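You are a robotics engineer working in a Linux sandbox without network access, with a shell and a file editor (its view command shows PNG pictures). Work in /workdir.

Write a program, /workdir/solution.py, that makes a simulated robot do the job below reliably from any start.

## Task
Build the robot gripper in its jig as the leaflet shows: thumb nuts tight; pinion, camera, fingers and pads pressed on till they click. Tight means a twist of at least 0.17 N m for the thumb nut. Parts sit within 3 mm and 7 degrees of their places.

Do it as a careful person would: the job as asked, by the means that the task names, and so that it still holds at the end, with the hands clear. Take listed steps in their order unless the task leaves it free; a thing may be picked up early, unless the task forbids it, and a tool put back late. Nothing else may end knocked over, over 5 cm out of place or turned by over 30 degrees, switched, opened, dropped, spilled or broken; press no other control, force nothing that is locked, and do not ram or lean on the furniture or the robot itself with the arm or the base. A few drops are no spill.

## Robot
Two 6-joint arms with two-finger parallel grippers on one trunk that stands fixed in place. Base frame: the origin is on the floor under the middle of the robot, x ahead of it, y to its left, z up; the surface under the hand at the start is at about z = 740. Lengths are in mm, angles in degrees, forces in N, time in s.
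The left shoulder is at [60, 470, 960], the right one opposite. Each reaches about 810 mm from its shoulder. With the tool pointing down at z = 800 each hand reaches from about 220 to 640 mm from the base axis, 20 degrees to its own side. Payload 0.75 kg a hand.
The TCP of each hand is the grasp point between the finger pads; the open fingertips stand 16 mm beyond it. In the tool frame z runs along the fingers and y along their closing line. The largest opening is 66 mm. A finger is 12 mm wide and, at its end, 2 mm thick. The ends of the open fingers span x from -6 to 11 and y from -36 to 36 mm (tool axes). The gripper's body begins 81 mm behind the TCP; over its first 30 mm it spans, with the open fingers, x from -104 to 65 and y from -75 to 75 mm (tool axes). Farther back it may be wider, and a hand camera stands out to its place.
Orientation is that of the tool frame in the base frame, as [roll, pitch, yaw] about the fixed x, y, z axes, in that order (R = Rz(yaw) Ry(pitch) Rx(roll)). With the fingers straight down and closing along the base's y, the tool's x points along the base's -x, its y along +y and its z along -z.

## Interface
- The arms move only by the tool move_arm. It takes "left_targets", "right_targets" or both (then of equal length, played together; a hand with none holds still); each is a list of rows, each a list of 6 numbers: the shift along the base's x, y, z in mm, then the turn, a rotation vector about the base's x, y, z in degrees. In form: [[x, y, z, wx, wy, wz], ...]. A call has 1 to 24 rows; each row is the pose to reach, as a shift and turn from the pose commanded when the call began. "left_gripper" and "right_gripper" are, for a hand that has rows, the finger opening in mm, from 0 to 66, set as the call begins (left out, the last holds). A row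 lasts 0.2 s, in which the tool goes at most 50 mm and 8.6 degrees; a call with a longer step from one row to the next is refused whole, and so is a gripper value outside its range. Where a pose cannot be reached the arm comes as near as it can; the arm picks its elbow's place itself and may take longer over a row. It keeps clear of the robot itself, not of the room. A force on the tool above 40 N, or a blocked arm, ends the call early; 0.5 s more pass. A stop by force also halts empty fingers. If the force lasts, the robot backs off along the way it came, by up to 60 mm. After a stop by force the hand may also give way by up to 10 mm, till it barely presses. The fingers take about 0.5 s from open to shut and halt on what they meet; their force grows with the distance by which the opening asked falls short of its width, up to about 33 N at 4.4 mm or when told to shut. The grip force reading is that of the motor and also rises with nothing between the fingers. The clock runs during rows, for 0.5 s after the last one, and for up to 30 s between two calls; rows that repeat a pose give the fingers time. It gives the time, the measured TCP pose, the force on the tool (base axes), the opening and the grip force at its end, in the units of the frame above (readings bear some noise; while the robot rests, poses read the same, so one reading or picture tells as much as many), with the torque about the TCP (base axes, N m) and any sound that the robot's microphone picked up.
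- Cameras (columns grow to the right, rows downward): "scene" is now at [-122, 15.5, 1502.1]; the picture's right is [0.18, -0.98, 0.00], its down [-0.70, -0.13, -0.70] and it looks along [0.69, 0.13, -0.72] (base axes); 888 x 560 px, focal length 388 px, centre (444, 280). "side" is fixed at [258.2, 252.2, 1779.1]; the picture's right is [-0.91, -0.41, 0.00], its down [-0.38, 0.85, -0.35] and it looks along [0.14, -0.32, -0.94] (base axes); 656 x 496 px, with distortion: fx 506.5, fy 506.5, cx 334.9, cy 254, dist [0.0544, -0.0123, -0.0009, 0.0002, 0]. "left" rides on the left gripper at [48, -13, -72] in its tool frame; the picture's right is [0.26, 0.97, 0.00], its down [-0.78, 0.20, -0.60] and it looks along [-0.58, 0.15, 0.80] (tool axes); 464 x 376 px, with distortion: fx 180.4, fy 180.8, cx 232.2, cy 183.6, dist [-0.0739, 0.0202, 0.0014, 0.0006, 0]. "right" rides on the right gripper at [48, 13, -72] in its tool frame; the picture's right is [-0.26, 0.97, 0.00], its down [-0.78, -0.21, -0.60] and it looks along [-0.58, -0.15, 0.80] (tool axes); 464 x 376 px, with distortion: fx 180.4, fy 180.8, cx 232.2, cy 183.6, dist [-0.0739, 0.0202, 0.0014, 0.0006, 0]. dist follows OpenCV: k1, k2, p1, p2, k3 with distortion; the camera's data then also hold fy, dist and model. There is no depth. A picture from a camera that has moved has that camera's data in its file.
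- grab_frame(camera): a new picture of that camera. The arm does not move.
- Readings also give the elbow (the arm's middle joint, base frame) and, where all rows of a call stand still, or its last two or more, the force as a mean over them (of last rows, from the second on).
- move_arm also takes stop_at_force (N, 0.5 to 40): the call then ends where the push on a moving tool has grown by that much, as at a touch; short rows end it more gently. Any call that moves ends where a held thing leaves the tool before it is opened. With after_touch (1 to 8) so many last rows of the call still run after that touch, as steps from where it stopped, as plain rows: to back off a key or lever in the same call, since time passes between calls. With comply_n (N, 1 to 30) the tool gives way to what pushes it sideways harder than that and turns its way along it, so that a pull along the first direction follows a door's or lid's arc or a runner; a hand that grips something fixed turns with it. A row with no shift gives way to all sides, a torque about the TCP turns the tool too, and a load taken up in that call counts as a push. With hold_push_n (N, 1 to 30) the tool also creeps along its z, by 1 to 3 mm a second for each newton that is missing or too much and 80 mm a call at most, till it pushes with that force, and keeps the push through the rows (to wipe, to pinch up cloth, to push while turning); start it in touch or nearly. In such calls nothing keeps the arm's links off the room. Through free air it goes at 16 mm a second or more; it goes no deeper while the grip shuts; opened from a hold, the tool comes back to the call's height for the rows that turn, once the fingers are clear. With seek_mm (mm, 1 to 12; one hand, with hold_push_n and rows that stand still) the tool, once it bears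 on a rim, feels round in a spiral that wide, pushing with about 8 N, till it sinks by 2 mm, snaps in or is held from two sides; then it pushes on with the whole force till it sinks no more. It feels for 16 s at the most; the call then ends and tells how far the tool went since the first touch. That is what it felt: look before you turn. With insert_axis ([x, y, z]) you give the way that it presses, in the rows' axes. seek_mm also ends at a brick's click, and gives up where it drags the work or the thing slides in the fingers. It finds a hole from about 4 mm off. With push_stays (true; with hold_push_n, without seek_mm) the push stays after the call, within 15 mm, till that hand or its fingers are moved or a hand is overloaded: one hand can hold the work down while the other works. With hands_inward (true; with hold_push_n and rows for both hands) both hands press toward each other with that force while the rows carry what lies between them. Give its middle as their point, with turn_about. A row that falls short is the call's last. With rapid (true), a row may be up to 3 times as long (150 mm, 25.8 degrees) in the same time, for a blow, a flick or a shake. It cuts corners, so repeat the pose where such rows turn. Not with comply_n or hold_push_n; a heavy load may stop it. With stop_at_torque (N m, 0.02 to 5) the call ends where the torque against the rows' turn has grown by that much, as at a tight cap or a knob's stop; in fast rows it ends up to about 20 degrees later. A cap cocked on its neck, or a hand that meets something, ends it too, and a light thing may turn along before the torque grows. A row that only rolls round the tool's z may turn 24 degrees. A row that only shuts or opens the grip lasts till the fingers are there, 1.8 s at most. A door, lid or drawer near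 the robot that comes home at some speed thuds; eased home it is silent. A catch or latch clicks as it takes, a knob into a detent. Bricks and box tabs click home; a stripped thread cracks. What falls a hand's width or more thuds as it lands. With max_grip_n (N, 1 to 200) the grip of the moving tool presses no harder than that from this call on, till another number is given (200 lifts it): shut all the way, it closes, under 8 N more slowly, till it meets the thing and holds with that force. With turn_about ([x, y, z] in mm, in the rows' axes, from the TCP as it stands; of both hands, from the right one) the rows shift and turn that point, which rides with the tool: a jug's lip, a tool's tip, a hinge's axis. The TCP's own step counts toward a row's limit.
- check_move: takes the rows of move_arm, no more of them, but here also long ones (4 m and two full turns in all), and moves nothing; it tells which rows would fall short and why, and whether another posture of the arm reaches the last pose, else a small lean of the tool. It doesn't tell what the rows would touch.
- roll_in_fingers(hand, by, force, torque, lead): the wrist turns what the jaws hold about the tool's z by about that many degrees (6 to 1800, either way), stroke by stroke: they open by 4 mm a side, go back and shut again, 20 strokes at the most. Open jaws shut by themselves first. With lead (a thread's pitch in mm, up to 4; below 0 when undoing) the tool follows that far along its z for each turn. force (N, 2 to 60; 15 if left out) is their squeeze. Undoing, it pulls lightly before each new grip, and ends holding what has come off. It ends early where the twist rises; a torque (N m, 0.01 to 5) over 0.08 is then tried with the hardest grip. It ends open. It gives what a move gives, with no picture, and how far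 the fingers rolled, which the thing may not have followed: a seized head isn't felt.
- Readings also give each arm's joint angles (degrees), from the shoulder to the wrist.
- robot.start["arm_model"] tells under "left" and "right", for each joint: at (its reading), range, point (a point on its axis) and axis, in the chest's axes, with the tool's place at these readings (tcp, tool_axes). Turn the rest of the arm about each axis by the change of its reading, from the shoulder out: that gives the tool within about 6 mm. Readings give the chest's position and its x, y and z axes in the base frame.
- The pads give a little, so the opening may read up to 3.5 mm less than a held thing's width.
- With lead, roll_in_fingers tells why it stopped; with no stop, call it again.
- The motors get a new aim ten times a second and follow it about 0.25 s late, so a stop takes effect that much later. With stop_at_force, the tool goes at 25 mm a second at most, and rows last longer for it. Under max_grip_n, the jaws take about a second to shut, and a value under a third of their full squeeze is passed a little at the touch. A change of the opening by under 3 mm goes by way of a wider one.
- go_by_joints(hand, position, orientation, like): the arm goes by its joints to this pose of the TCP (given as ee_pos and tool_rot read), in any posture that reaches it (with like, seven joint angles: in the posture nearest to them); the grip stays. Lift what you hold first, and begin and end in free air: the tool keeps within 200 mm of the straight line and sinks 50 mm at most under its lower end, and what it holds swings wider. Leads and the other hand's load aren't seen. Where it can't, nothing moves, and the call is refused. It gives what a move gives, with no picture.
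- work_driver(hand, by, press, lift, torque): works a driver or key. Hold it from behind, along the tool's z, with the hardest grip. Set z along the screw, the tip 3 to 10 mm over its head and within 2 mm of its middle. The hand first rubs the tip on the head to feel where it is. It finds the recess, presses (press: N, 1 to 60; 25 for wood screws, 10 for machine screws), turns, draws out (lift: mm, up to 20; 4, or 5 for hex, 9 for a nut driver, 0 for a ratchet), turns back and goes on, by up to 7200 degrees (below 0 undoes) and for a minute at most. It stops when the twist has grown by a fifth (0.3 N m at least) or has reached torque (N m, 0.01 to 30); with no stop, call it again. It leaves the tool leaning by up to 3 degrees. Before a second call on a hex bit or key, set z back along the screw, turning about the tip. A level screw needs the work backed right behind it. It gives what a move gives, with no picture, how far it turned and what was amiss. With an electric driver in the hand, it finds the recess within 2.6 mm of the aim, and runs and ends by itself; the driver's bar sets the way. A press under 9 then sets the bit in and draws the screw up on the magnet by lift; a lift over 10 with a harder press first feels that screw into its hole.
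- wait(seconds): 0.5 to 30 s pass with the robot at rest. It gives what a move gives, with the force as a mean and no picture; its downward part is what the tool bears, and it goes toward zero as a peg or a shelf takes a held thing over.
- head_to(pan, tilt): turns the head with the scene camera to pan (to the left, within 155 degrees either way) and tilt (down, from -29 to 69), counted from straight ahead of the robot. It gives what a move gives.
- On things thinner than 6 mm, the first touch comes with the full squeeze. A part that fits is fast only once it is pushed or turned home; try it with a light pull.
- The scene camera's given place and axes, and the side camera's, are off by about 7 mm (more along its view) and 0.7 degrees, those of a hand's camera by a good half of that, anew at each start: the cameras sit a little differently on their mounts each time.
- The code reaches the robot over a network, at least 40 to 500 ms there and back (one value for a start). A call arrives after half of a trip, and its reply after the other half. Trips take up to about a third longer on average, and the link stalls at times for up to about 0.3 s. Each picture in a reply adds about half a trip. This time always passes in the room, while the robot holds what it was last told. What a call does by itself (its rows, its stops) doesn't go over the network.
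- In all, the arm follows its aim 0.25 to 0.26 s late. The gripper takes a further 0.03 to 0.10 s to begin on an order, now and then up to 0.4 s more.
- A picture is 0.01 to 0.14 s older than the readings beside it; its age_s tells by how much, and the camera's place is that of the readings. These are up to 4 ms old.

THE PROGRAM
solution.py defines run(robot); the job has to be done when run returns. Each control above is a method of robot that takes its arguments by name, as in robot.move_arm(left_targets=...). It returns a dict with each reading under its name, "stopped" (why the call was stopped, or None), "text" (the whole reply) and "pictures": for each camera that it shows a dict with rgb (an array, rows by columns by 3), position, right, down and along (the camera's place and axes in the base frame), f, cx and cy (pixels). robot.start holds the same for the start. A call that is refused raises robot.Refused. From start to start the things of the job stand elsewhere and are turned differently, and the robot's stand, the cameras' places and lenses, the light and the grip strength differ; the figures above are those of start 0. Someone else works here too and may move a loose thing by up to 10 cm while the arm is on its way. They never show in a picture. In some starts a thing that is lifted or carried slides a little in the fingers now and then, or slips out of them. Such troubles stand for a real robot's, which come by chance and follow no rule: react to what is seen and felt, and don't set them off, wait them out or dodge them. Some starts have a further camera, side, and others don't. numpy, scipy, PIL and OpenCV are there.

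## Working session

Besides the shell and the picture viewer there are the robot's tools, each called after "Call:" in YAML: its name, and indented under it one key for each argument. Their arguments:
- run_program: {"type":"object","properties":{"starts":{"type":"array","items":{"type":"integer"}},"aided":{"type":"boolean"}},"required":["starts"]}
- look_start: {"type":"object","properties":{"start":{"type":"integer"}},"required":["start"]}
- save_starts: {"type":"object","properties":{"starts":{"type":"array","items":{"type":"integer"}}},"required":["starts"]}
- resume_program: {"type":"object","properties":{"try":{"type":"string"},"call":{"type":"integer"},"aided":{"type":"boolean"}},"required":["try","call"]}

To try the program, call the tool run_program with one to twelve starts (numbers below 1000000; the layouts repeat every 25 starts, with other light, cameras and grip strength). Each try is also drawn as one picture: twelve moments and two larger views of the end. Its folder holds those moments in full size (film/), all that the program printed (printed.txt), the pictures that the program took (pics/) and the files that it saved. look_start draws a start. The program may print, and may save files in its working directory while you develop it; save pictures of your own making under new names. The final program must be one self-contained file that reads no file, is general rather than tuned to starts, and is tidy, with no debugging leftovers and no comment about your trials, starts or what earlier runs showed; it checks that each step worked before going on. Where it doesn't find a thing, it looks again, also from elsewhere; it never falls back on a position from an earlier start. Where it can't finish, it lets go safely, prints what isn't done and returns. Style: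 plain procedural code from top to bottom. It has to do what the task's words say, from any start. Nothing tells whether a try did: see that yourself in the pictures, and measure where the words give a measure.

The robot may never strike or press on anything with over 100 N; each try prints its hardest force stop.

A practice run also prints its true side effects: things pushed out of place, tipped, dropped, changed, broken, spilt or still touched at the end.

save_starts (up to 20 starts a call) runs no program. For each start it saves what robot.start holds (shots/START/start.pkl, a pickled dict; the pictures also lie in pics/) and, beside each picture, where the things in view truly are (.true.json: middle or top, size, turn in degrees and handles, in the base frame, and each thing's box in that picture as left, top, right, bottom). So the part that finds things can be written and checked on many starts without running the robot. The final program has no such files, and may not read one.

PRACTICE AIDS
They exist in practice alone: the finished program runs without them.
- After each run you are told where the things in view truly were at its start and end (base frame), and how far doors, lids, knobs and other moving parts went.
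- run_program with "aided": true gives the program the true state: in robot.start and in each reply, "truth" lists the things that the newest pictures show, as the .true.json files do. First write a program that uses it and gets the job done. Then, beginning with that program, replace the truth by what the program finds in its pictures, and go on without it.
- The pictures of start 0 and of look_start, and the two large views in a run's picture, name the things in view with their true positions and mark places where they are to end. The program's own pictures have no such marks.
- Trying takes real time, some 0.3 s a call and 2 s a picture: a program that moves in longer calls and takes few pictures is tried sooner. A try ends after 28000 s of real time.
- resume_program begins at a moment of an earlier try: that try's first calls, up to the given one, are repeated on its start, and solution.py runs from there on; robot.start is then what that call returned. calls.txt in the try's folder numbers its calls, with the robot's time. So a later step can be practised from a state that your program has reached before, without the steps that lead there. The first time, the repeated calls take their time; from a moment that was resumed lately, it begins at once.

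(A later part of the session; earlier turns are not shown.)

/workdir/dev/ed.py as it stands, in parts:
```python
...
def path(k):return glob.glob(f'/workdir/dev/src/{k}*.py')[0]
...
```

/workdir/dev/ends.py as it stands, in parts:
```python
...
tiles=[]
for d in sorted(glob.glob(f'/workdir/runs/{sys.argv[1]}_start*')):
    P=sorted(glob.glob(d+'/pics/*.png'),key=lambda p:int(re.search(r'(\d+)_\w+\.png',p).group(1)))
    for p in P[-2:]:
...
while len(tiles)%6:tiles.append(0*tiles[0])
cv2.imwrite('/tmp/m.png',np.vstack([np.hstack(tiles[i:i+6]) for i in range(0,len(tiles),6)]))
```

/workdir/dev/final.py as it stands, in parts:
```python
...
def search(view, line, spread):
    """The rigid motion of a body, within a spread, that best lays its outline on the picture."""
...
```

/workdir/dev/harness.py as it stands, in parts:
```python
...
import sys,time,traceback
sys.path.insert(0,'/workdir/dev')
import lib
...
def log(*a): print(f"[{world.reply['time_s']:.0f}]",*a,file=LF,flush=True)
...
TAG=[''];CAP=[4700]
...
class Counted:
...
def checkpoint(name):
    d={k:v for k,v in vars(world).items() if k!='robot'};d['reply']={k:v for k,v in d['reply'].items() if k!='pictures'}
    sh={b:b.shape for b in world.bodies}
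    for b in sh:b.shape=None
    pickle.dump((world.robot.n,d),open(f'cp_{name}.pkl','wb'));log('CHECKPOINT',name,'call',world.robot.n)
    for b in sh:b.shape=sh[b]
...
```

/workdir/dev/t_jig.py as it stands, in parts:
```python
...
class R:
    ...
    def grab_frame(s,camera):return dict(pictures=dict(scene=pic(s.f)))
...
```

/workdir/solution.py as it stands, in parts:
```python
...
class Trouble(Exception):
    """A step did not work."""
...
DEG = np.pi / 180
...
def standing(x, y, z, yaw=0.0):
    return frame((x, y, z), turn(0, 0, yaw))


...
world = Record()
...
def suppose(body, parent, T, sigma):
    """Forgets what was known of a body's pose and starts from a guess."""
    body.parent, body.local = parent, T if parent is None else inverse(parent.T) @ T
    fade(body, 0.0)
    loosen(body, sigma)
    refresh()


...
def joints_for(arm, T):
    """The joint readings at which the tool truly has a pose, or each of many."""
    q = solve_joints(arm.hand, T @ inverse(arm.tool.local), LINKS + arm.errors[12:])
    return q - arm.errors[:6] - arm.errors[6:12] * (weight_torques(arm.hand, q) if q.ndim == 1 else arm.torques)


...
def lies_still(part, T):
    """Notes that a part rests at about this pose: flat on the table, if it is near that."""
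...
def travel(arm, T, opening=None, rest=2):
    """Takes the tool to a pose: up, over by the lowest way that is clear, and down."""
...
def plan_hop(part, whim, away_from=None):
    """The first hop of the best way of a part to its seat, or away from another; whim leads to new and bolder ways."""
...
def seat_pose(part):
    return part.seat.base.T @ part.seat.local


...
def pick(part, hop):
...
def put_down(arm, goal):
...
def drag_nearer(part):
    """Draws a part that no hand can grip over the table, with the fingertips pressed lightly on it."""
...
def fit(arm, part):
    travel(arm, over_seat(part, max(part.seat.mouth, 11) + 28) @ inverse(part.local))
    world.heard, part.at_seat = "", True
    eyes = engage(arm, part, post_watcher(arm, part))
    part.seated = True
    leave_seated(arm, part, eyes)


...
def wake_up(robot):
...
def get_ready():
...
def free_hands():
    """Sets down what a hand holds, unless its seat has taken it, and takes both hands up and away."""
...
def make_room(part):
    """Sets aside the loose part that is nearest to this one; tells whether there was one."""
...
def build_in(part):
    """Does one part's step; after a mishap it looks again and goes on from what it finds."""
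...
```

View /workdir/runs/036_start223/film.png

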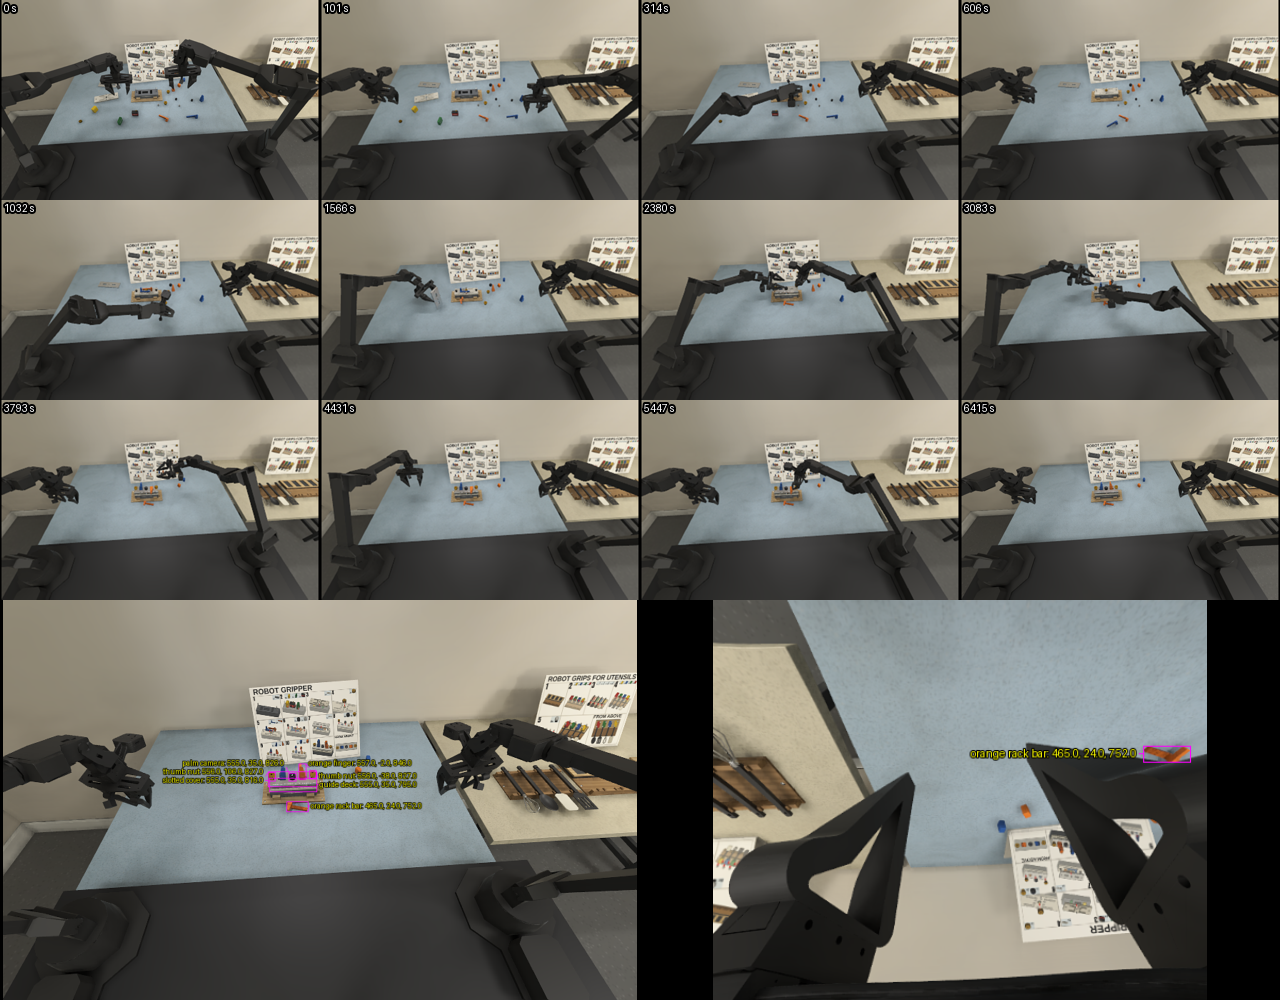

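```bash
cd /workdir && cat > dev/strip.py <<'E'
"""strip.py RUN n0 n1 step : the program's own pictures"""
import sys,glob,re,cv2,numpy as np
d=glob.glob(f'/workdir/runs/{sys.argv[1]}')[0];n=lambda p:int(re.search(r'(\d+)_\w+\.png',p).group(1))
P=[p for p in sorted(glob.glob(d+'/pics/*.png'),key=n) if int(sys.argv[2])<=n(p)<=int(sys.argv[3])][::int(sys.argv[4])];print(len(P))
T=[cv2.putText(cv2.resize(cv2.imread(p),(232,188),interpolation=cv2.INTER_AREA),p.split('/')[-1][:-4],(3,14),0,.45,(0,255,255),1) for p in P]
while len(T)%8:T.append(0*T[0])
cv2.imwrite('/tmp/m.png',np.vstack([np.hstack(T[i:i+8]) for i in range(0,len(T),8)]))
E
python dev/strip.py 036_start223 800 1140 3
```

```text
34
```

View /tmp/m.png

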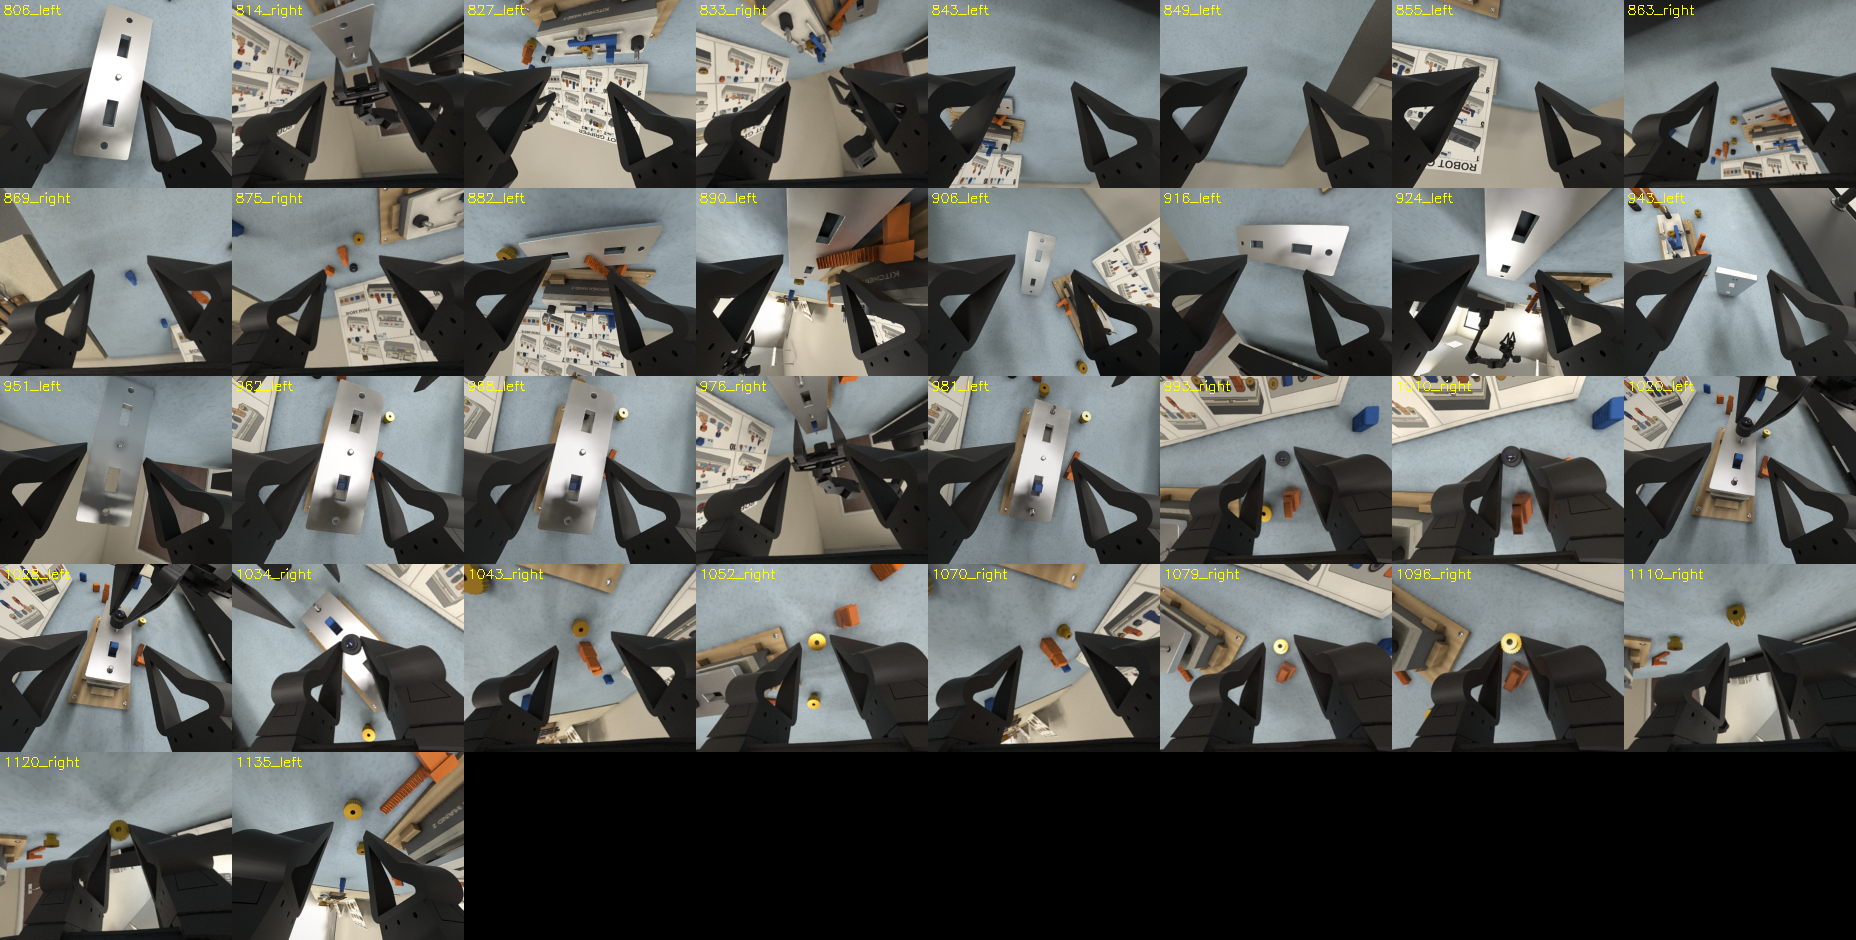

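```bash
cd /workdir && dev/e <<'E'
rep('''def fit(arm, part):
    travel(''','''def fit(arm, part):
    part.tried = True
    travel(''')
rep('''        part.known = part.touched = part.at_seat = part.seated = False
''','''        part.known = part.touched = part.tried = part.at_seat = part.seated = False
''')
fn('''
def next_hop(part, whim, away_from=None):
    """Picks a part up for its next hop. Where no grip is to be had, it makes room or draws the part nearer."""
    try:
        hop = plan_hop(part, whim, away_from)
    except NoGrip:
        if not make_room(part) and whim > 2 and not part.at_seat:
            drag_nearer(part)
        raise
    log(' hop', hop.arm.hand, hop.width, 'lean', round(np.arccos(-hop.hold[2, 2]) / DEG), hop.last, joints_for(hop.arm, hop.start @ hop.hold).round(), joints_for(hop.arm, hop.goal @ hop.hold).round())
    pick(part, hop)
    return hop


def look_under(cover, whim):
    """A cover that did not go on may have upset the loose parts on the deck: sets it aside and goes over them."""
    hop = next_hop(cover, whim, world.housing)
    put_down(hop.arm, hop.goal)
    for part in world.parts:
        if part.kind.endswith(("rack", "spacer", "roller")):
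            build_in(part)
    cover.tried = False


def bring(part, whim):
    """Takes a part to its seat, with new grips on the way where they are needed."""
    if part.kind == "cover" and part.tried:
        look_under(part, whim)
    for _ in range(7):
        hop = next_hop(part, whim)
        if hop.last:
            return fit(hop.arm, part)
        put_down(hop.arm, hop.goal)
    raise Trouble(f"the {part.kind} does not come to lie well")
''','bring')
E
cat > dev/exp_cover.py <<'E'
import sys
sys.path.insert(0,'/workdir/dev')
from harness import *
CAP[0]=5500
@guarded
def run(robot):
    r=Counted(robot,N);r.start=dict(robot.start,pictures={h:robot.grab_frame(camera=h)['pictures'][h] for h in('left','right')});r.n+=2
    wake_up(r);k=[p.kind for p in world.parts].index('cover')
    for p in world.parts[:k]:
        suppose(p,p.seat.base,seat_pose(p),np.full(6,.3));p.known=p.built=p.seated=p.at_seat=p.touched=True
    s=lib.survey;lib.survey=lambda parts:s(parts[k+1:]);get_ready();lib.survey=s
    c=world.parts[k];lies_still(c,standing(*world.jig.T[:3,3],-90));c.known=c.touched=c.tried=c.at_seat=True
    checkpoint(k);TAG[0]='cover';build_in(c);checkpoint(k+1);free_hands();print('done')
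N=768
E
cp dev/exp_cover.py solution.py; sed -n 758,775p runs/036_start223/calls.txt | tr '\n' ';'
```

```text
758 1326.3 s move_arm;759 1327.4 s move_arm;760 1327.5 s grab_frame;761 1327.7 s grab_frame;762 1330.7 s move_arm;763 1331.7 s go_by_joints;764 1336.4 s move_arm;765 1337.3 s go_by_joints;766 1341.0 s move_arm;767 1345.4 s move_arm;768 1350.0 s move_arm;769 1350.1 s grab_frame;770 1350.3 s grab_frame;771 1355.6 s move_arm;772 1357.6 s move_arm;773 1362.3 s move_arm;774 1362.5 s grab_frame;775 1362.7 s grab_frame;
```

```bash
cd /workdir && ls dev dev/src && cat dev/exp_cover.py && diff -r dev/src dev/src_036
```

```text
dev:
__pycache__
all
base0.py
base1.py
build.py
cam.py
e
ed.py
ends.py
exp_build.py
exp_cover.py
exp_drag.py
exp_resume.py
exp_survey.py
final.py
final_034.py
final_036.py
fit_arm.py
fit_finger.py
fit_jig.py
fitm.py
fitp.py
harness.py
hist.py
jigposes.pkl
kin0.py
land.py
layouts.pkl
leaflet.png
lg
lib.py
mont.py
mounts.pkl
mv.py
nuts.py
parts.py
replay.py
replay2.py
rpsum.py
show
src
src_028
src_029
src_031
src_032
src_033
src_034
src_036
strip.py
survey_exp.py
t_all.py
t_bias.py
t_drag.py
t_dry.py
t_find.py
t_flip.py
t_jig.py
t_leaf.py
t_meet.py
t_plan.py
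t_rad.py
t_sink.py
t_stroke.py
t_way.py
v.py
world0.pkl
world13.pkl
world18.pkl
world2.pkl
world5.pkl
world9.pkl

dev/src:
a_geom.py
b_shapes.py
c_vision.py
d_world.py
e_arms.py
f_look.py
g_find.py
h_plan.py
i_work.py
j_main.py
import sys
sys.path.insert(0,'/workdir/dev')
from harness import *
CAP[0]=5500
@guarded
def run(robot):
    r=Counted(robot,N);r.start=dict(robot.start,pictures={h:robot.grab_frame(camera=h)['pictures'][h] for h in('left','right')});r.n+=2
    wake_up(r);k=[p.kind for p in world.parts].index('cover')
    for p in world.parts[:k]:
        suppose(p,p.seat.base,seat_pose(p),np.full(6,.3));p.known=p.built=p.seated=p.at_seat=p.touched=True
    s=lib.survey;lib.survey=lambda parts:s(parts[k+1:]);get_ready();lib.survey=s
    c=world.parts[k];lies_still(c,standing(*world.jig.T[:3,3],-90));c.known=c.touched=c.tried=c.at_seat=True
    checkpoint(k);TAG[0]='cover';build_in(c);checkpoint(k+1);free_hands();print('done')
N=768
diff -r dev/src/i_work.py dev/src_036/i_work.py
440d439
<     part.tried = True
diff -r dev/src/j_main.py dev/src_036/j_main.py
67c67
<         part.known = part.touched = part.tried = part.at_seat = part.seated = False
---
>         part.known = part.touched = part.at_seat = part.seated = False
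146,168d145
< def next_hop(part, whim, away_from=None):
<     """Picks a part up for its next hop. Where no grip is to be had, it makes room or draws the part nearer."""
<     try:
<         hop = plan_hop(part, whim, away_from)
<     except NoGrip:
<         if not make_room(part) and whim > 2 and not part.at_seat:
<             drag_nearer(part)
<         raise
<     log(' hop', hop.arm.hand, hop.width, 'lean', round(np.arccos(-hop.hold[2, 2]) / DEG), hop.last, joints_for(hop.arm, hop.start @ hop.hold).round(), joints_for(hop.arm, hop.goal @ hop.hold).round())
<     pick(part, hop)
<     return hop
< 
< 
< def look_under(cover, whim):
<     """A cover that did not go on may have upset the loose parts on the deck: sets it aside and goes over them."""
<     hop = next_hop(cover, whim, world.housing)
<     put_down(hop.arm, hop.goal)
<     for part in world.parts:
<         if part.kind.endswith(("rack", "spacer", "roller")):
<             build_in(part)
<     cover.tried = False
< 
< 
171,172d147
<     if part.kind == "cover" and part.tried:
<         look_under(part, whim)
174c149,156
<         hop = next_hop(part, whim)
---
>         try:
>             hop = plan_hop(part, whim)
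>         except NoGrip:
>             if not make_room(part) and whim > 2 and not part.at_seat:
>                 drag_nearer(part)
>             raise
>         log(' hop', hop.arm.hand, hop.width, 'lean', round(np.arccos(-hop.hold[2, 2]) / DEG), hop.last, joints_for(hop.arm, hop.start @ hop.hold).round(), joints_for(hop.arm, hop.goal @ hop.hold).round())
>         pick(part, hop)
```

```bash
cd /workdir && cat dev/src/j_main.py && cmp solution.py dev/exp_cover.py; sed -n 755,775p runs/036_start223/calls.txt | cut -c1-160
```

```text
# ---------------------------------------------------------------- getting ready

def find_near(view, bodies, guesses, sigma, least):
    """Looks for a body, and for those that hang on it, near some poses in turn; tells whether it found them."""
    before = save_state()
    for T in guesses:
        suppose(bodies[0], None, T, sigma)
        if np.mean([mean_fit([view], body) for body in bodies]) > least:
            return True
        load_state(before)
    return False


def wooden_spots(view):
    """The three places where most of a jig's area is of a much warmer colour than the table."""
    spots = np.mgrid[250:800:5, -500:500:5, TABLE:TABLE + 1].T[0]
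    warmth = sample(tints(view)[0].sum(2), project(view, spots)[0])
    wood = cv2.blur(1.0 * (warmth > np.median(warmth) + 0.36), (23, 47), borderType=cv2.BORDER_CONSTANT)
    for _ in range(3):
        spot = spots.reshape(-1, 3)[wood.argmax()]
        wood[np.linalg.norm(spots - spot, axis=2) < 20] = 0
        yield spot


def find_jig():
    """Finds the jig, and the leaflet that stands behind it, with the head camera."""
    for pan in (0, -20, 20, 10, -10, 0):
        view, before = snap_scene(), save_state()
        guesses = [standing(*spot, -90) for spot in wooden_spots(view)]
        if find_near(view, [world.jig, world.housing], guesses, [15, 15, 0.3, 0.02, 0.02, 6], 0.7):
            guesses = [frame(world.jig.T[:3, 3] + [185, aside, 0]) for aside in (0, 60, -60, 120, -120, 180, -180)]
            if find_near(view, [world.leaflet], guesses, [20, 45, 0.3, 0.1, 0.5, 5], 0.87):
                return
        load_state(before)
        take_reply(world.robot.head_to(pan=pan, tilt=48))
    raise Trouble("the jig and its leaflet are nowhere to be seen")


def snap_scene():
    view = make_view(world.robot.grab_frame(camera="scene")["pictures"]["scene"])
    view.camera = world.eye
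    world.head.local = view.T
    refresh()
    view.T = world.eye.T
    return view


def wake_up(robot):
    world.robot, world.reply, world.heard = robot, robot.start, ""
    world.bodies, world.arms, world.cov = [], [], np.zeros((0, 0))
    for hand in SHOULDERS:
        add_arm(hand)
    world.head = add_body("head", None, np.eye(4), np.zeros(6))
    world.eye = add_body("camera", world.head, np.eye(4), [6, 6, 10, 0.6, 0.6, 0.6])
    world.table = add_body("table", None, np.eye(4), np.zeros(6))
    world.jig = add_body("jig", None, frame(PIVOT), np.zeros(6))
    world.housing = add_body("housing", world.jig, frame((0, 0, 7)), [0.2, 0.2, 0.05, 0.02, 0.02, 0.1])
    world.jig.built = world.housing.built = True
    world.leaflet = add_body("leaflet", None, np.eye(4), np.zeros(6))
    trunk = make_shape([box("robot", -200, 182, -560, 560, 740, 837)], spacing=100)
    world.trunk = Record(shape=trunk, T=np.eye(4), halo=0.0)
    world.parts = []
    for kind, base, place, mouth, drop, fixing in STEPS:
        part = add_body(kind, world.table, frame(PIVOT), np.zeros(6))
        base = next(body for body in world.bodies if body.kind == base)
        part.seat = Record(base=base, local=standing(*place), mouth=mouth, drop=drop, fixing=fixing)
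        part.known = part.touched = part.tried = part.at_seat = part.seated = False
        world.parts.append(part)


def calibrate(arm):
    """Learns the arm's errors by looking at the jig from many sides."""
    centre = world.jig.T[:3, 3]
    heading = heading_to(arm, centre)
    for swing, lean, roll, back, height in ((0, 25, 0, 70, 150), (-45, 45, 0, 50, 140), (0, 40, 90, 20, 150),
                                            (30, 45, 170, 10, 150), (45, 45, 0, 50, 140), (0, 15, 0, 130, 130)):
        T = frame(centre + about(2, heading + swing / 2) @ [-back, 0, height], leaning(heading + swing, lean, roll))
        if within_limits(joints_for(arm, T)):
            go(arm, [joints_for(arm, T)], 66, rest=3)
            view = snap(arm)
            observe(view, world.housing)
            observe(view, world.jig)
    arm.camera.tint = table_tint(view)
    park(arm)


def get_ready():
    for arm in world.arms:
        look(arm, arm.tool)
        go(arm, [joints_for(arm, parking(arm))], 30, 3)
        look(arm, arm.tool)
    find_jig()
    for arm in world.arms:
        calibrate(arm)
    survey(world.parts)


# ---------------------------------------------------------------- the job

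PATIENCE = 9000


def feel_down(arm):
    """Lowers what a hand holds until it rests on something."""
    for _ in range(40):
        before = arm.tool.T
        glide(arm, [raised(before, -8)])
        if before[2, 3] - arm.tool.T[2, 3] < 3:
            break


def on_its_guide(part):
    sunk = lift_of(part) < part.seat.mouth - 4 and np.linalg.norm(offset(part.T, seat_pose(part))[:2]) < 5
    return part.at_seat and (sunk or part.seat.fixing == "click" and clicked())


def free_hands():
    """Sets down what a hand holds, unless its seat has taken it, and takes both hands up and away."""
    for attempt, arm in itertools.product(range(5), sorted(world.arms, key=lambda arm: arm.held is not None)):
        with contextlib.suppress(Trouble, world.robot.Refused):
            part = arm.held
            if part and (part.seated or on_its_guide(part) or attempt == 4):
                let_go(arm, 7)
            elif part and attempt < 3:
                put_down(arm, resting_place(arm) if attempt < 2 else arm.taken_at)
            elif part:
                feel_down(arm)
                let_go(arm, 7)
            park(arm)


def make_room(part):
    """Sets aside the loose part that is nearest to this one; tells whether there was one."""
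    loose = [other for other in world.parts if other is not part and other.known and not (other.built or other.at_seat)]
    for other in sorted(loose, key=lambda other: distance(other.T, part.T))[:3]:
        with contextlib.suppress(NoGrip):
            if distance(other.T, part.T) < 110 + other.shape.radius:
                locate(other)
                hop = plan_hop(other, 0.0, part)
                pick(other, hop)
                put_down(hop.arm, hop.goal)
                return True
    return False


def next_hop(part, whim, away_from=None):
    """Picks a part up for its next hop. Where no grip is to be had, it makes room or draws the part nearer."""
    try:
        hop = plan_hop(part, whim, away_from)
    except NoGrip:
        if not make_room(part) and whim > 2 and not part.at_seat:
            drag_nearer(part)
        raise
    log(' hop', hop.arm.hand, hop.width, 'lean', round(np.arccos(-hop.hold[2, 2]) / DEG), hop.last, joints_for(hop.arm, hop.start @ hop.hold).round(), joints_for(hop.arm, hop.goal @ hop.hold).round())
    pick(part, hop)
    return hop


def look_under(cover, whim):
    """A cover that did not go on may have upset the loose parts on the deck: sets it aside and goes over them."""
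    hop = next_hop(cover, whim, world.housing)
    put_down(hop.arm, hop.goal)
    for part in world.parts:
        if part.kind.endswith(("rack", "spacer", "roller")):
            build_in(part)
    cover.tried = False


def bring(part, whim):
    """Takes a part to its seat, with new grips on the way where they are needed."""
    if part.kind == "cover" and part.tried:
        look_under(part, whim)
    for _ in range(7):
        hop = next_hop(part, whim)
        if hop.last:
            return fit(hop.arm, part)
        put_down(hop.arm, hop.goal)
    raise Trouble(f"the {part.kind} does not come to lie well")


def build_in(part):
    """Does one part's step; after a mishap it looks again and goes on from what it finds."""
    for mishaps in itertools.count():
        part.built = part.located = False
        try:
            if part.at_seat:
                inspect(part)
            if not part.located:
                locate(part)
            if not part.seated or part.seat.fixing == "click" and not clicked():
                part.seated = False
                bring(part, 0.8 * min(mishaps, 5))
            if part.seat.fixing == "screw":
                tighten(part)
            centre_rack(part)
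            part.built = True
            return
        except (Trouble, world.robot.Refused) as trouble:
            log('TROUBLE', trouble)
            print(f"Mishap: {trouble}.")
            free_hands()
            if mishaps > 10 or world.reply["time_s"] > PATIENCE:
                raise


def order_of_work():
    """The leaflet's order, with a second look at the racks before they are covered and at the pads in the end."""
    cover = [part.kind for part in world.parts].index("cover")
    racks = [part for part in world.parts if part is rack_under(part)]
    return world.parts[:cover] + racks + world.parts[cover:] + world.parts[-2:]


def run(robot):
    wake_up(robot)
    try:
        get_ready()
        for part in order_of_work():
            log.step(part)
            build_in(part)
        print("The gripper is built.")
    except (Trouble, robot.Refused) as trouble:
        print(f"Stopped: {trouble}. Not done:", ", ".join(part.kind for part in world.parts if not part.built))
    free_hands()


755 1320.2 s grab_frame
756 1323.3 s move_arm
757 1323.5 s grab_frame
758 1326.3 s move_arm
759 1327.4 s move_arm
760 1327.5 s grab_frame
761 1327.7 s grab_frame
762 1330.7 s move_arm
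763 1331.7 s go_by_joints
764 1336.4 s move_arm
765 1337.3 s go_by_joints
766 1341.0 s move_arm
767 1345.4 s move_arm
768 1350.0 s move_arm
769 1350.1 s grab_frame
770 1350.3 s grab_frame
771 1355.6 s move_arm
772 1357.6 s move_arm
773 1362.3 s move_arm
774 1362.5 s grab_frame
775 1362.7 s grab_frame
```

Call:
resume_program:
  try: "036_start223"
  call: 768
  aided: true

```text
start 223: the program ran to its end; ended at 4623 s after 1964 calls; force stops 0; side effects: none; picture: runs/037_start223/film.png
truly, at the start (base frame, mm): servo motor middle [389.0, 113.0, 767.0], turned -94.0 degrees; motor controller middle [335.0, 206.0, 760.0], turned -105.0 degrees; battery pack middle [440.0, 386.0, 760.0], turned -116.0 degrees; guide deck middle [555.0, 333.0, 751.0], turned -78.0 degrees; slotted cover middle [697.0, 338.0, 748.0], turned -99.0 degrees; orange rack bar middle [346.0, -70.0, 757.0], turned -120.0 degrees; steel roller middle [458.0, -46.0, 745.0], turned -62.0 degrees; cover spacer middle [505.0, -181.0, 746.0], turned -107.0 degrees; blue rack bar middle [340.0, -262.0, 757.0], turned -86.0 degrees; steel roller middle [442.0, -195.0, 745.0], turned -105.0 degrees; cover spacer middle [486.0, -295.0, 746.0], turned -69.0 degrees; brass pinion middle [361.0, 463.0, 745.0], turned -109.0 degrees; thumb nut middle [468.0, -98.0, 751.0], turned -68.0 degrees; thumb nut middle [577.0, -130.0, 751.0], turned -76.0 degrees; palm camera middle [659.0, -159.0, 749.0], turned -79.0 degrees; orange finger middle [600.0, -173.0, 770.0], turned -85.0 degrees
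truly, at the end (base frame, mm): servo motor middle [555.0, 45.0, 779.0], turned -91.0 degrees; motor controller middle [556.0, 0.0, 772.0], turned 90.0 degrees; battery pack middle [556.0, 85.0, 772.0], turned 88.0 degrees; guide deck middle [556.0, 35.0, 795.0], turned -90.0 degrees; slotted cover middle [482.0, 16.0, 748.0], turned -88.0 degrees; orange rack bar middle [410.0, 61.0, 752.0], turned 51.0 degrees; steel roller middle [532.0, 35.0, 801.0], turned 13.0 degrees; cover spacer middle [555.0, 107.0, 802.0], turned -38.0 degrees; blue rack bar middle [550.0, 45.0, 813.0], turned 90.0 degrees; steel roller middle [580.0, 35.0, 801.0], turned -81.0 degrees; cover spacer middle [556.0, -37.0, 802.0], turned -179.0 degrees; brass pinion middle [555.0, 35.0, 802.0], turned 127.0 degrees; thumb nut middle [468.0, -98.0, 751.0], turned -68.0 degrees; thumb nut middle [577.0, -130.0, 751.0], turned -76.0 degrees; palm camera middle [659.0, -159.0, 749.0], turned -79.0 degrees; orange finger middle [600.0, -173.0, 770.0], turned -85.0 degrees
Mishap: the cover was not gripped.
Mishap: the cover is nowhere to be seen.
Mishap: the cover slipped out.
Mishap: the cover is nowhere to be seen.
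Mishap: the cover is nowhere to be seen.
Mishap: the cover is nowhere to be seen.
Mishap: the cover is nowhere to be seen.
Mishap: the cover is nowhere to be seen.
Mishap: the cover is nowhere to be seen.
Mishap: the cover is nowhere to be seen.
Mishap: the cover is nowhere to be seen.
Mishap: the cover is nowhere to be seen.
Traceback (most recent call last):
  File "/workdir/dev/harness.py", line 30, in run
    try:f(robot)
        ~^^^^^^^
  File "solution.py", line 13, in run
    checkpoint(k);TAG[0]='cover';build_in(c);checkpoint(k+1);free_hands();print('done')
                                 ~~~~~~~~^^^
  File "/workdir/dev/src/j_main.py", line 189, in build_in
    locate(part)
    ~~~~~~^^^^^^
  File "/workdir/dev/src/i_work.py", line 90, in locate
    raise Trouble(f"the {part.kind} is nowhere to be seen")
lib.Trouble: the cover is nowhere to be seen
```

```bash
cd /workdir && cp dev/final_036.py solution.py; dev/lg 037_start223 1300 2400 | cut -c1-220 | head -120
```

```text
[1466] score blue pad 0.85
[1466] score orange pad 0.85
[1466] score thumb nut 0.81
[1466] score thumb nut 0.8
[1466] score orange finger 0.77
[1466] score blue finger 0.75
[1466] score palm camera 0.62
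[1466] CHECKPOINT 11 call 844
[1481] SEATED cover 0.3 [ 0. 0. 0. 0. 0. -0.] free 0.43 [ 0. 0. 0. 0. 0. -0.] 0.0 [(460, 24, 748, -83)]
[1499] SEATED cover 0.3 [ 0. 0. 0. 0. 0. -0.] free 0.42 [-1.19 -0.53 4.31 0.85 -5.12 -3.49] 0.0 [(460, 24, 748, -83)]
[1520] PART cover False [523.1 32.37 832.72] 149 89 [(460, 24, 748, -83)]
[1520] SURVEY
[1574] score cover 0.69
[1597] PART cover False [436.3 69.18 769.21] -84 100 [(460, 24, 748, -83)]
[1597] SURVEY
[1654] score cover 0.67
[1675] score cover 0.6
[1675] PART cover True [459.3 25.23 754.9 ] 0 180 [(460, 24, 748, -83)]
[1675] hop left 58 lean 168 False [ -46. 56. 57. -8. 57. -139.] [-37. 41. 87. -15. 51. -87.]
[1695] lowered 2 [ 1.2 -0.4 -0.82 -0.32 0.19 -0.28]
[1697] opening 0.0 58
[1699] TROUBLE the cover was not gripped
[1720] PART cover False [459.5 25.28 754.93] 78 180 [(486, 22, 748, -90)]
[1720] SURVEY
[1774] PART cover False [517.4 2.55 776.58] 91 85 [(486, 22, 748, -90)]
[1774] SURVEY
[1831] score cover 0.56
[1852] PART cover False [482.7 22.93 754.95] -90 163 [(486, 22, 748, -90)]
[1852] SURVEY
[1907] score cover 0.57
[1930] PART cover False [482.6 23.57 754.9 ] 0 180 [(486, 22, 748, -90)]
[1930] TROUBLE the cover is nowhere to be seen
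[1937] SURVEY
[1986] PART cover False [ 453.3 -532.28 768.75] 90 90 [(486, 22, 748, -90)]
[1986] SURVEY
[2044] score cover 0.56
[2064] score cover 0.56
[2064] PART cover True [482.5 22.66 754.95] -90 163 [(486, 22, 748, -90)]
[2064] hop left 58 lean 176 False [ -52. 63. 43. 17. 67. -148.] [-41. 41. 85. -4. 52. 82.]
[2091] lowered 5 [ 0.2 -0. -1.42 -0.14 -0.04 0.03]
[2093] SOUND stopped in row 7 (left hand): the held thing left the tool; the commanded pose is now the measured one
[2095] TROUBLE the cover slipped out
[2115] PART cover False [479.3 12.25 755.06] -26 180 [(482, 16, 748, -88)]
[2115] SURVEY
[2170] score cover 0.61
[2191] PART cover False [478.9 12.64 754.52] 15 180 [(482, 16, 748, -88)]
[2191] SURVEY
[2248] score cover 0.56
[2268] PART cover False [479.8 15.8 754.95] -88 163 [(482, 16, 748, -88)]
[2268] SURVEY
[2324] PART cover False [ 416.5 -534.11 768.75] -105 90 [(482, 16, 748, -88)]
[2324] TROUBLE the cover is nowhere to be seen
[2329] SURVEY
[2377] PART cover False [ 386.3 -531.11 768.75] -120 90 [(482, 16, 748, -88)]
[2377] SURVEY
```

View /workdir/runs/037_start223/film.png

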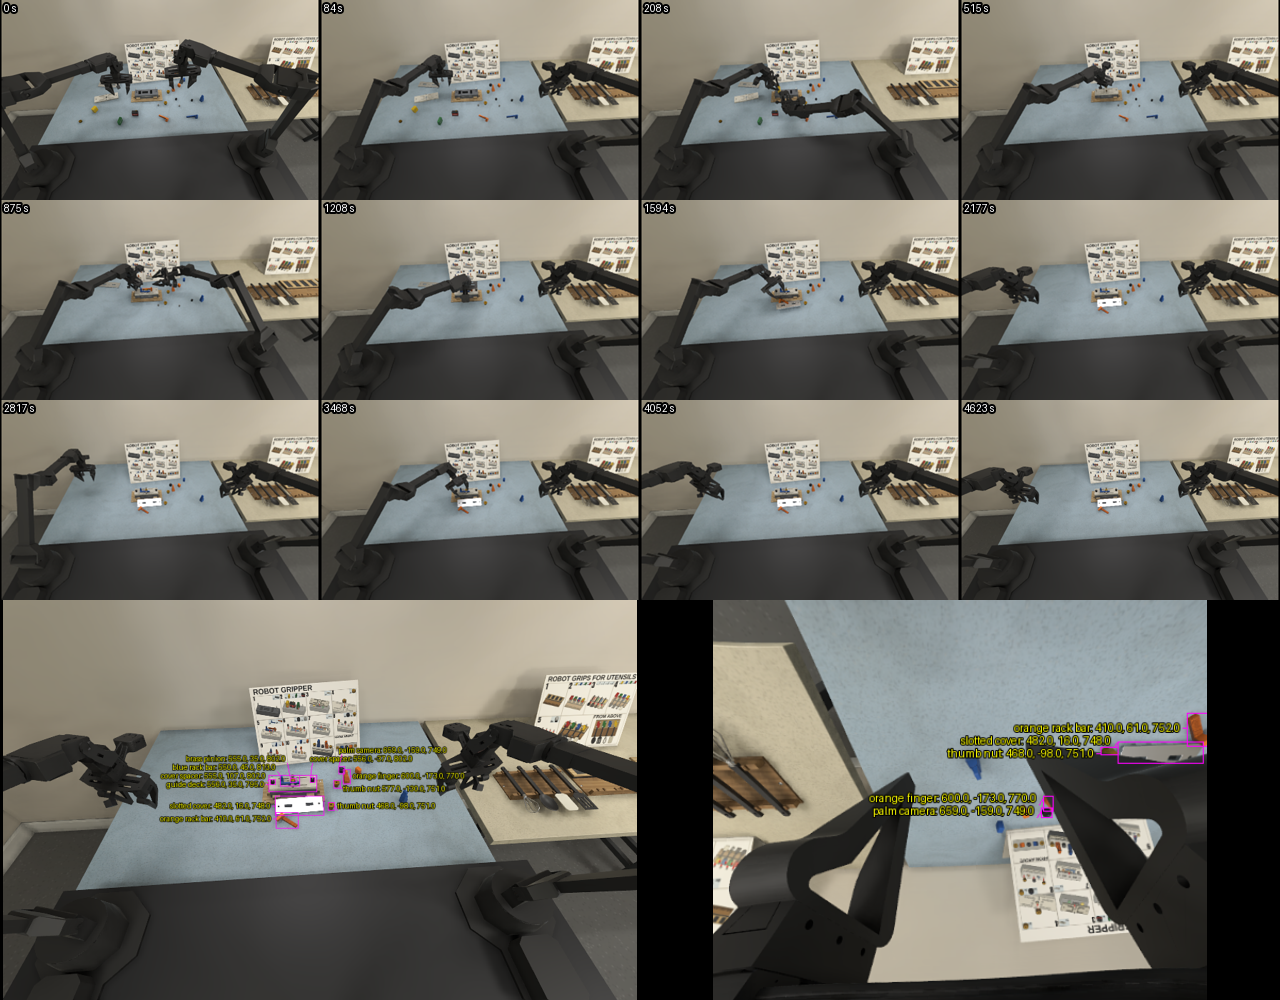

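```bash
cd /workdir && for d in runs/03[1-6]_start*; do if grep -q "slipped" $d/printed.txt 2>/dev/null; then echo "$d: $(grep slipped $d/printed.txt | tr '\n' ' ')"; fi; done; echo; cat runs/03[46]_start*/printed.txt | sed 's/[0-9.]\+/N/g' | sort | uniq -c | sort -rn; ls runs/036_start223 runs/037_start223
```

```text
runs/034_start112: Mishap: the cover slipped out. 
runs/036_start204: Mishap: the cover slipped out. 
runs/036_start209: Mishap: the battery slipped out. Mishap: the cover slipped out. 
runs/036_start223: Mishap: the cover slipped out. Mishap: the thumb nut slipped out. 

     46 A thumb nut is tight at N N mN
     22 The gripper is builtN
     11 Mishap: no grip brings the cover to its placeN
      9 Mishap: the orange finger is nowhere to be seenN
      5 Mishap: the roller did not find its placeN
      4 Mishap: the cover slipped outN
      2 Mishap: the orange finger did not find its placeN
      1 Stopped: the orange finger did not find its placeN Not done: orange finger, blue pad, orange pad
      1 Stopped: no grip brings the cover to its placeN Not done: cover, palm camera, thumb nut, thumb nut, blue finger, orange finger, blue pad, orange pad
      1 Mishap: the thumb nut slipped outN
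      1 Mishap: the thumb nut is not where it wasN
      1 Mishap: the thumb nut is not on its studN
      1 Mishap: the thumb nut did not find its placeN
      1 Mishap: the roller is not in its seatN
      1 Mishap: the pinion was not grippedN
      1 Mishap: the pinion did not find its placeN
      1 Mishap: the orange finger is not in its seatN
      1 Mishap: the cover did not stay where it was putN
      1 Mishap: the controller did not find its placeN
      1 Mishap: the blue rack is not where it wasN
      1 Mishap: the blue finger did not find its placeN
      1 Mishap: the battery slipped outN
      1 Mishap: no grip brings the palm camera to its placeN
runs/036_start223:
calls.txt
film
film.png
pics
printed.txt
solution.py

runs/037_start223:
calls.txt
cp_11.pkl
film
film.png
log.txt
moves.pkl
obs.pks
pics
pics.pks
printed.txt
solution.py
```

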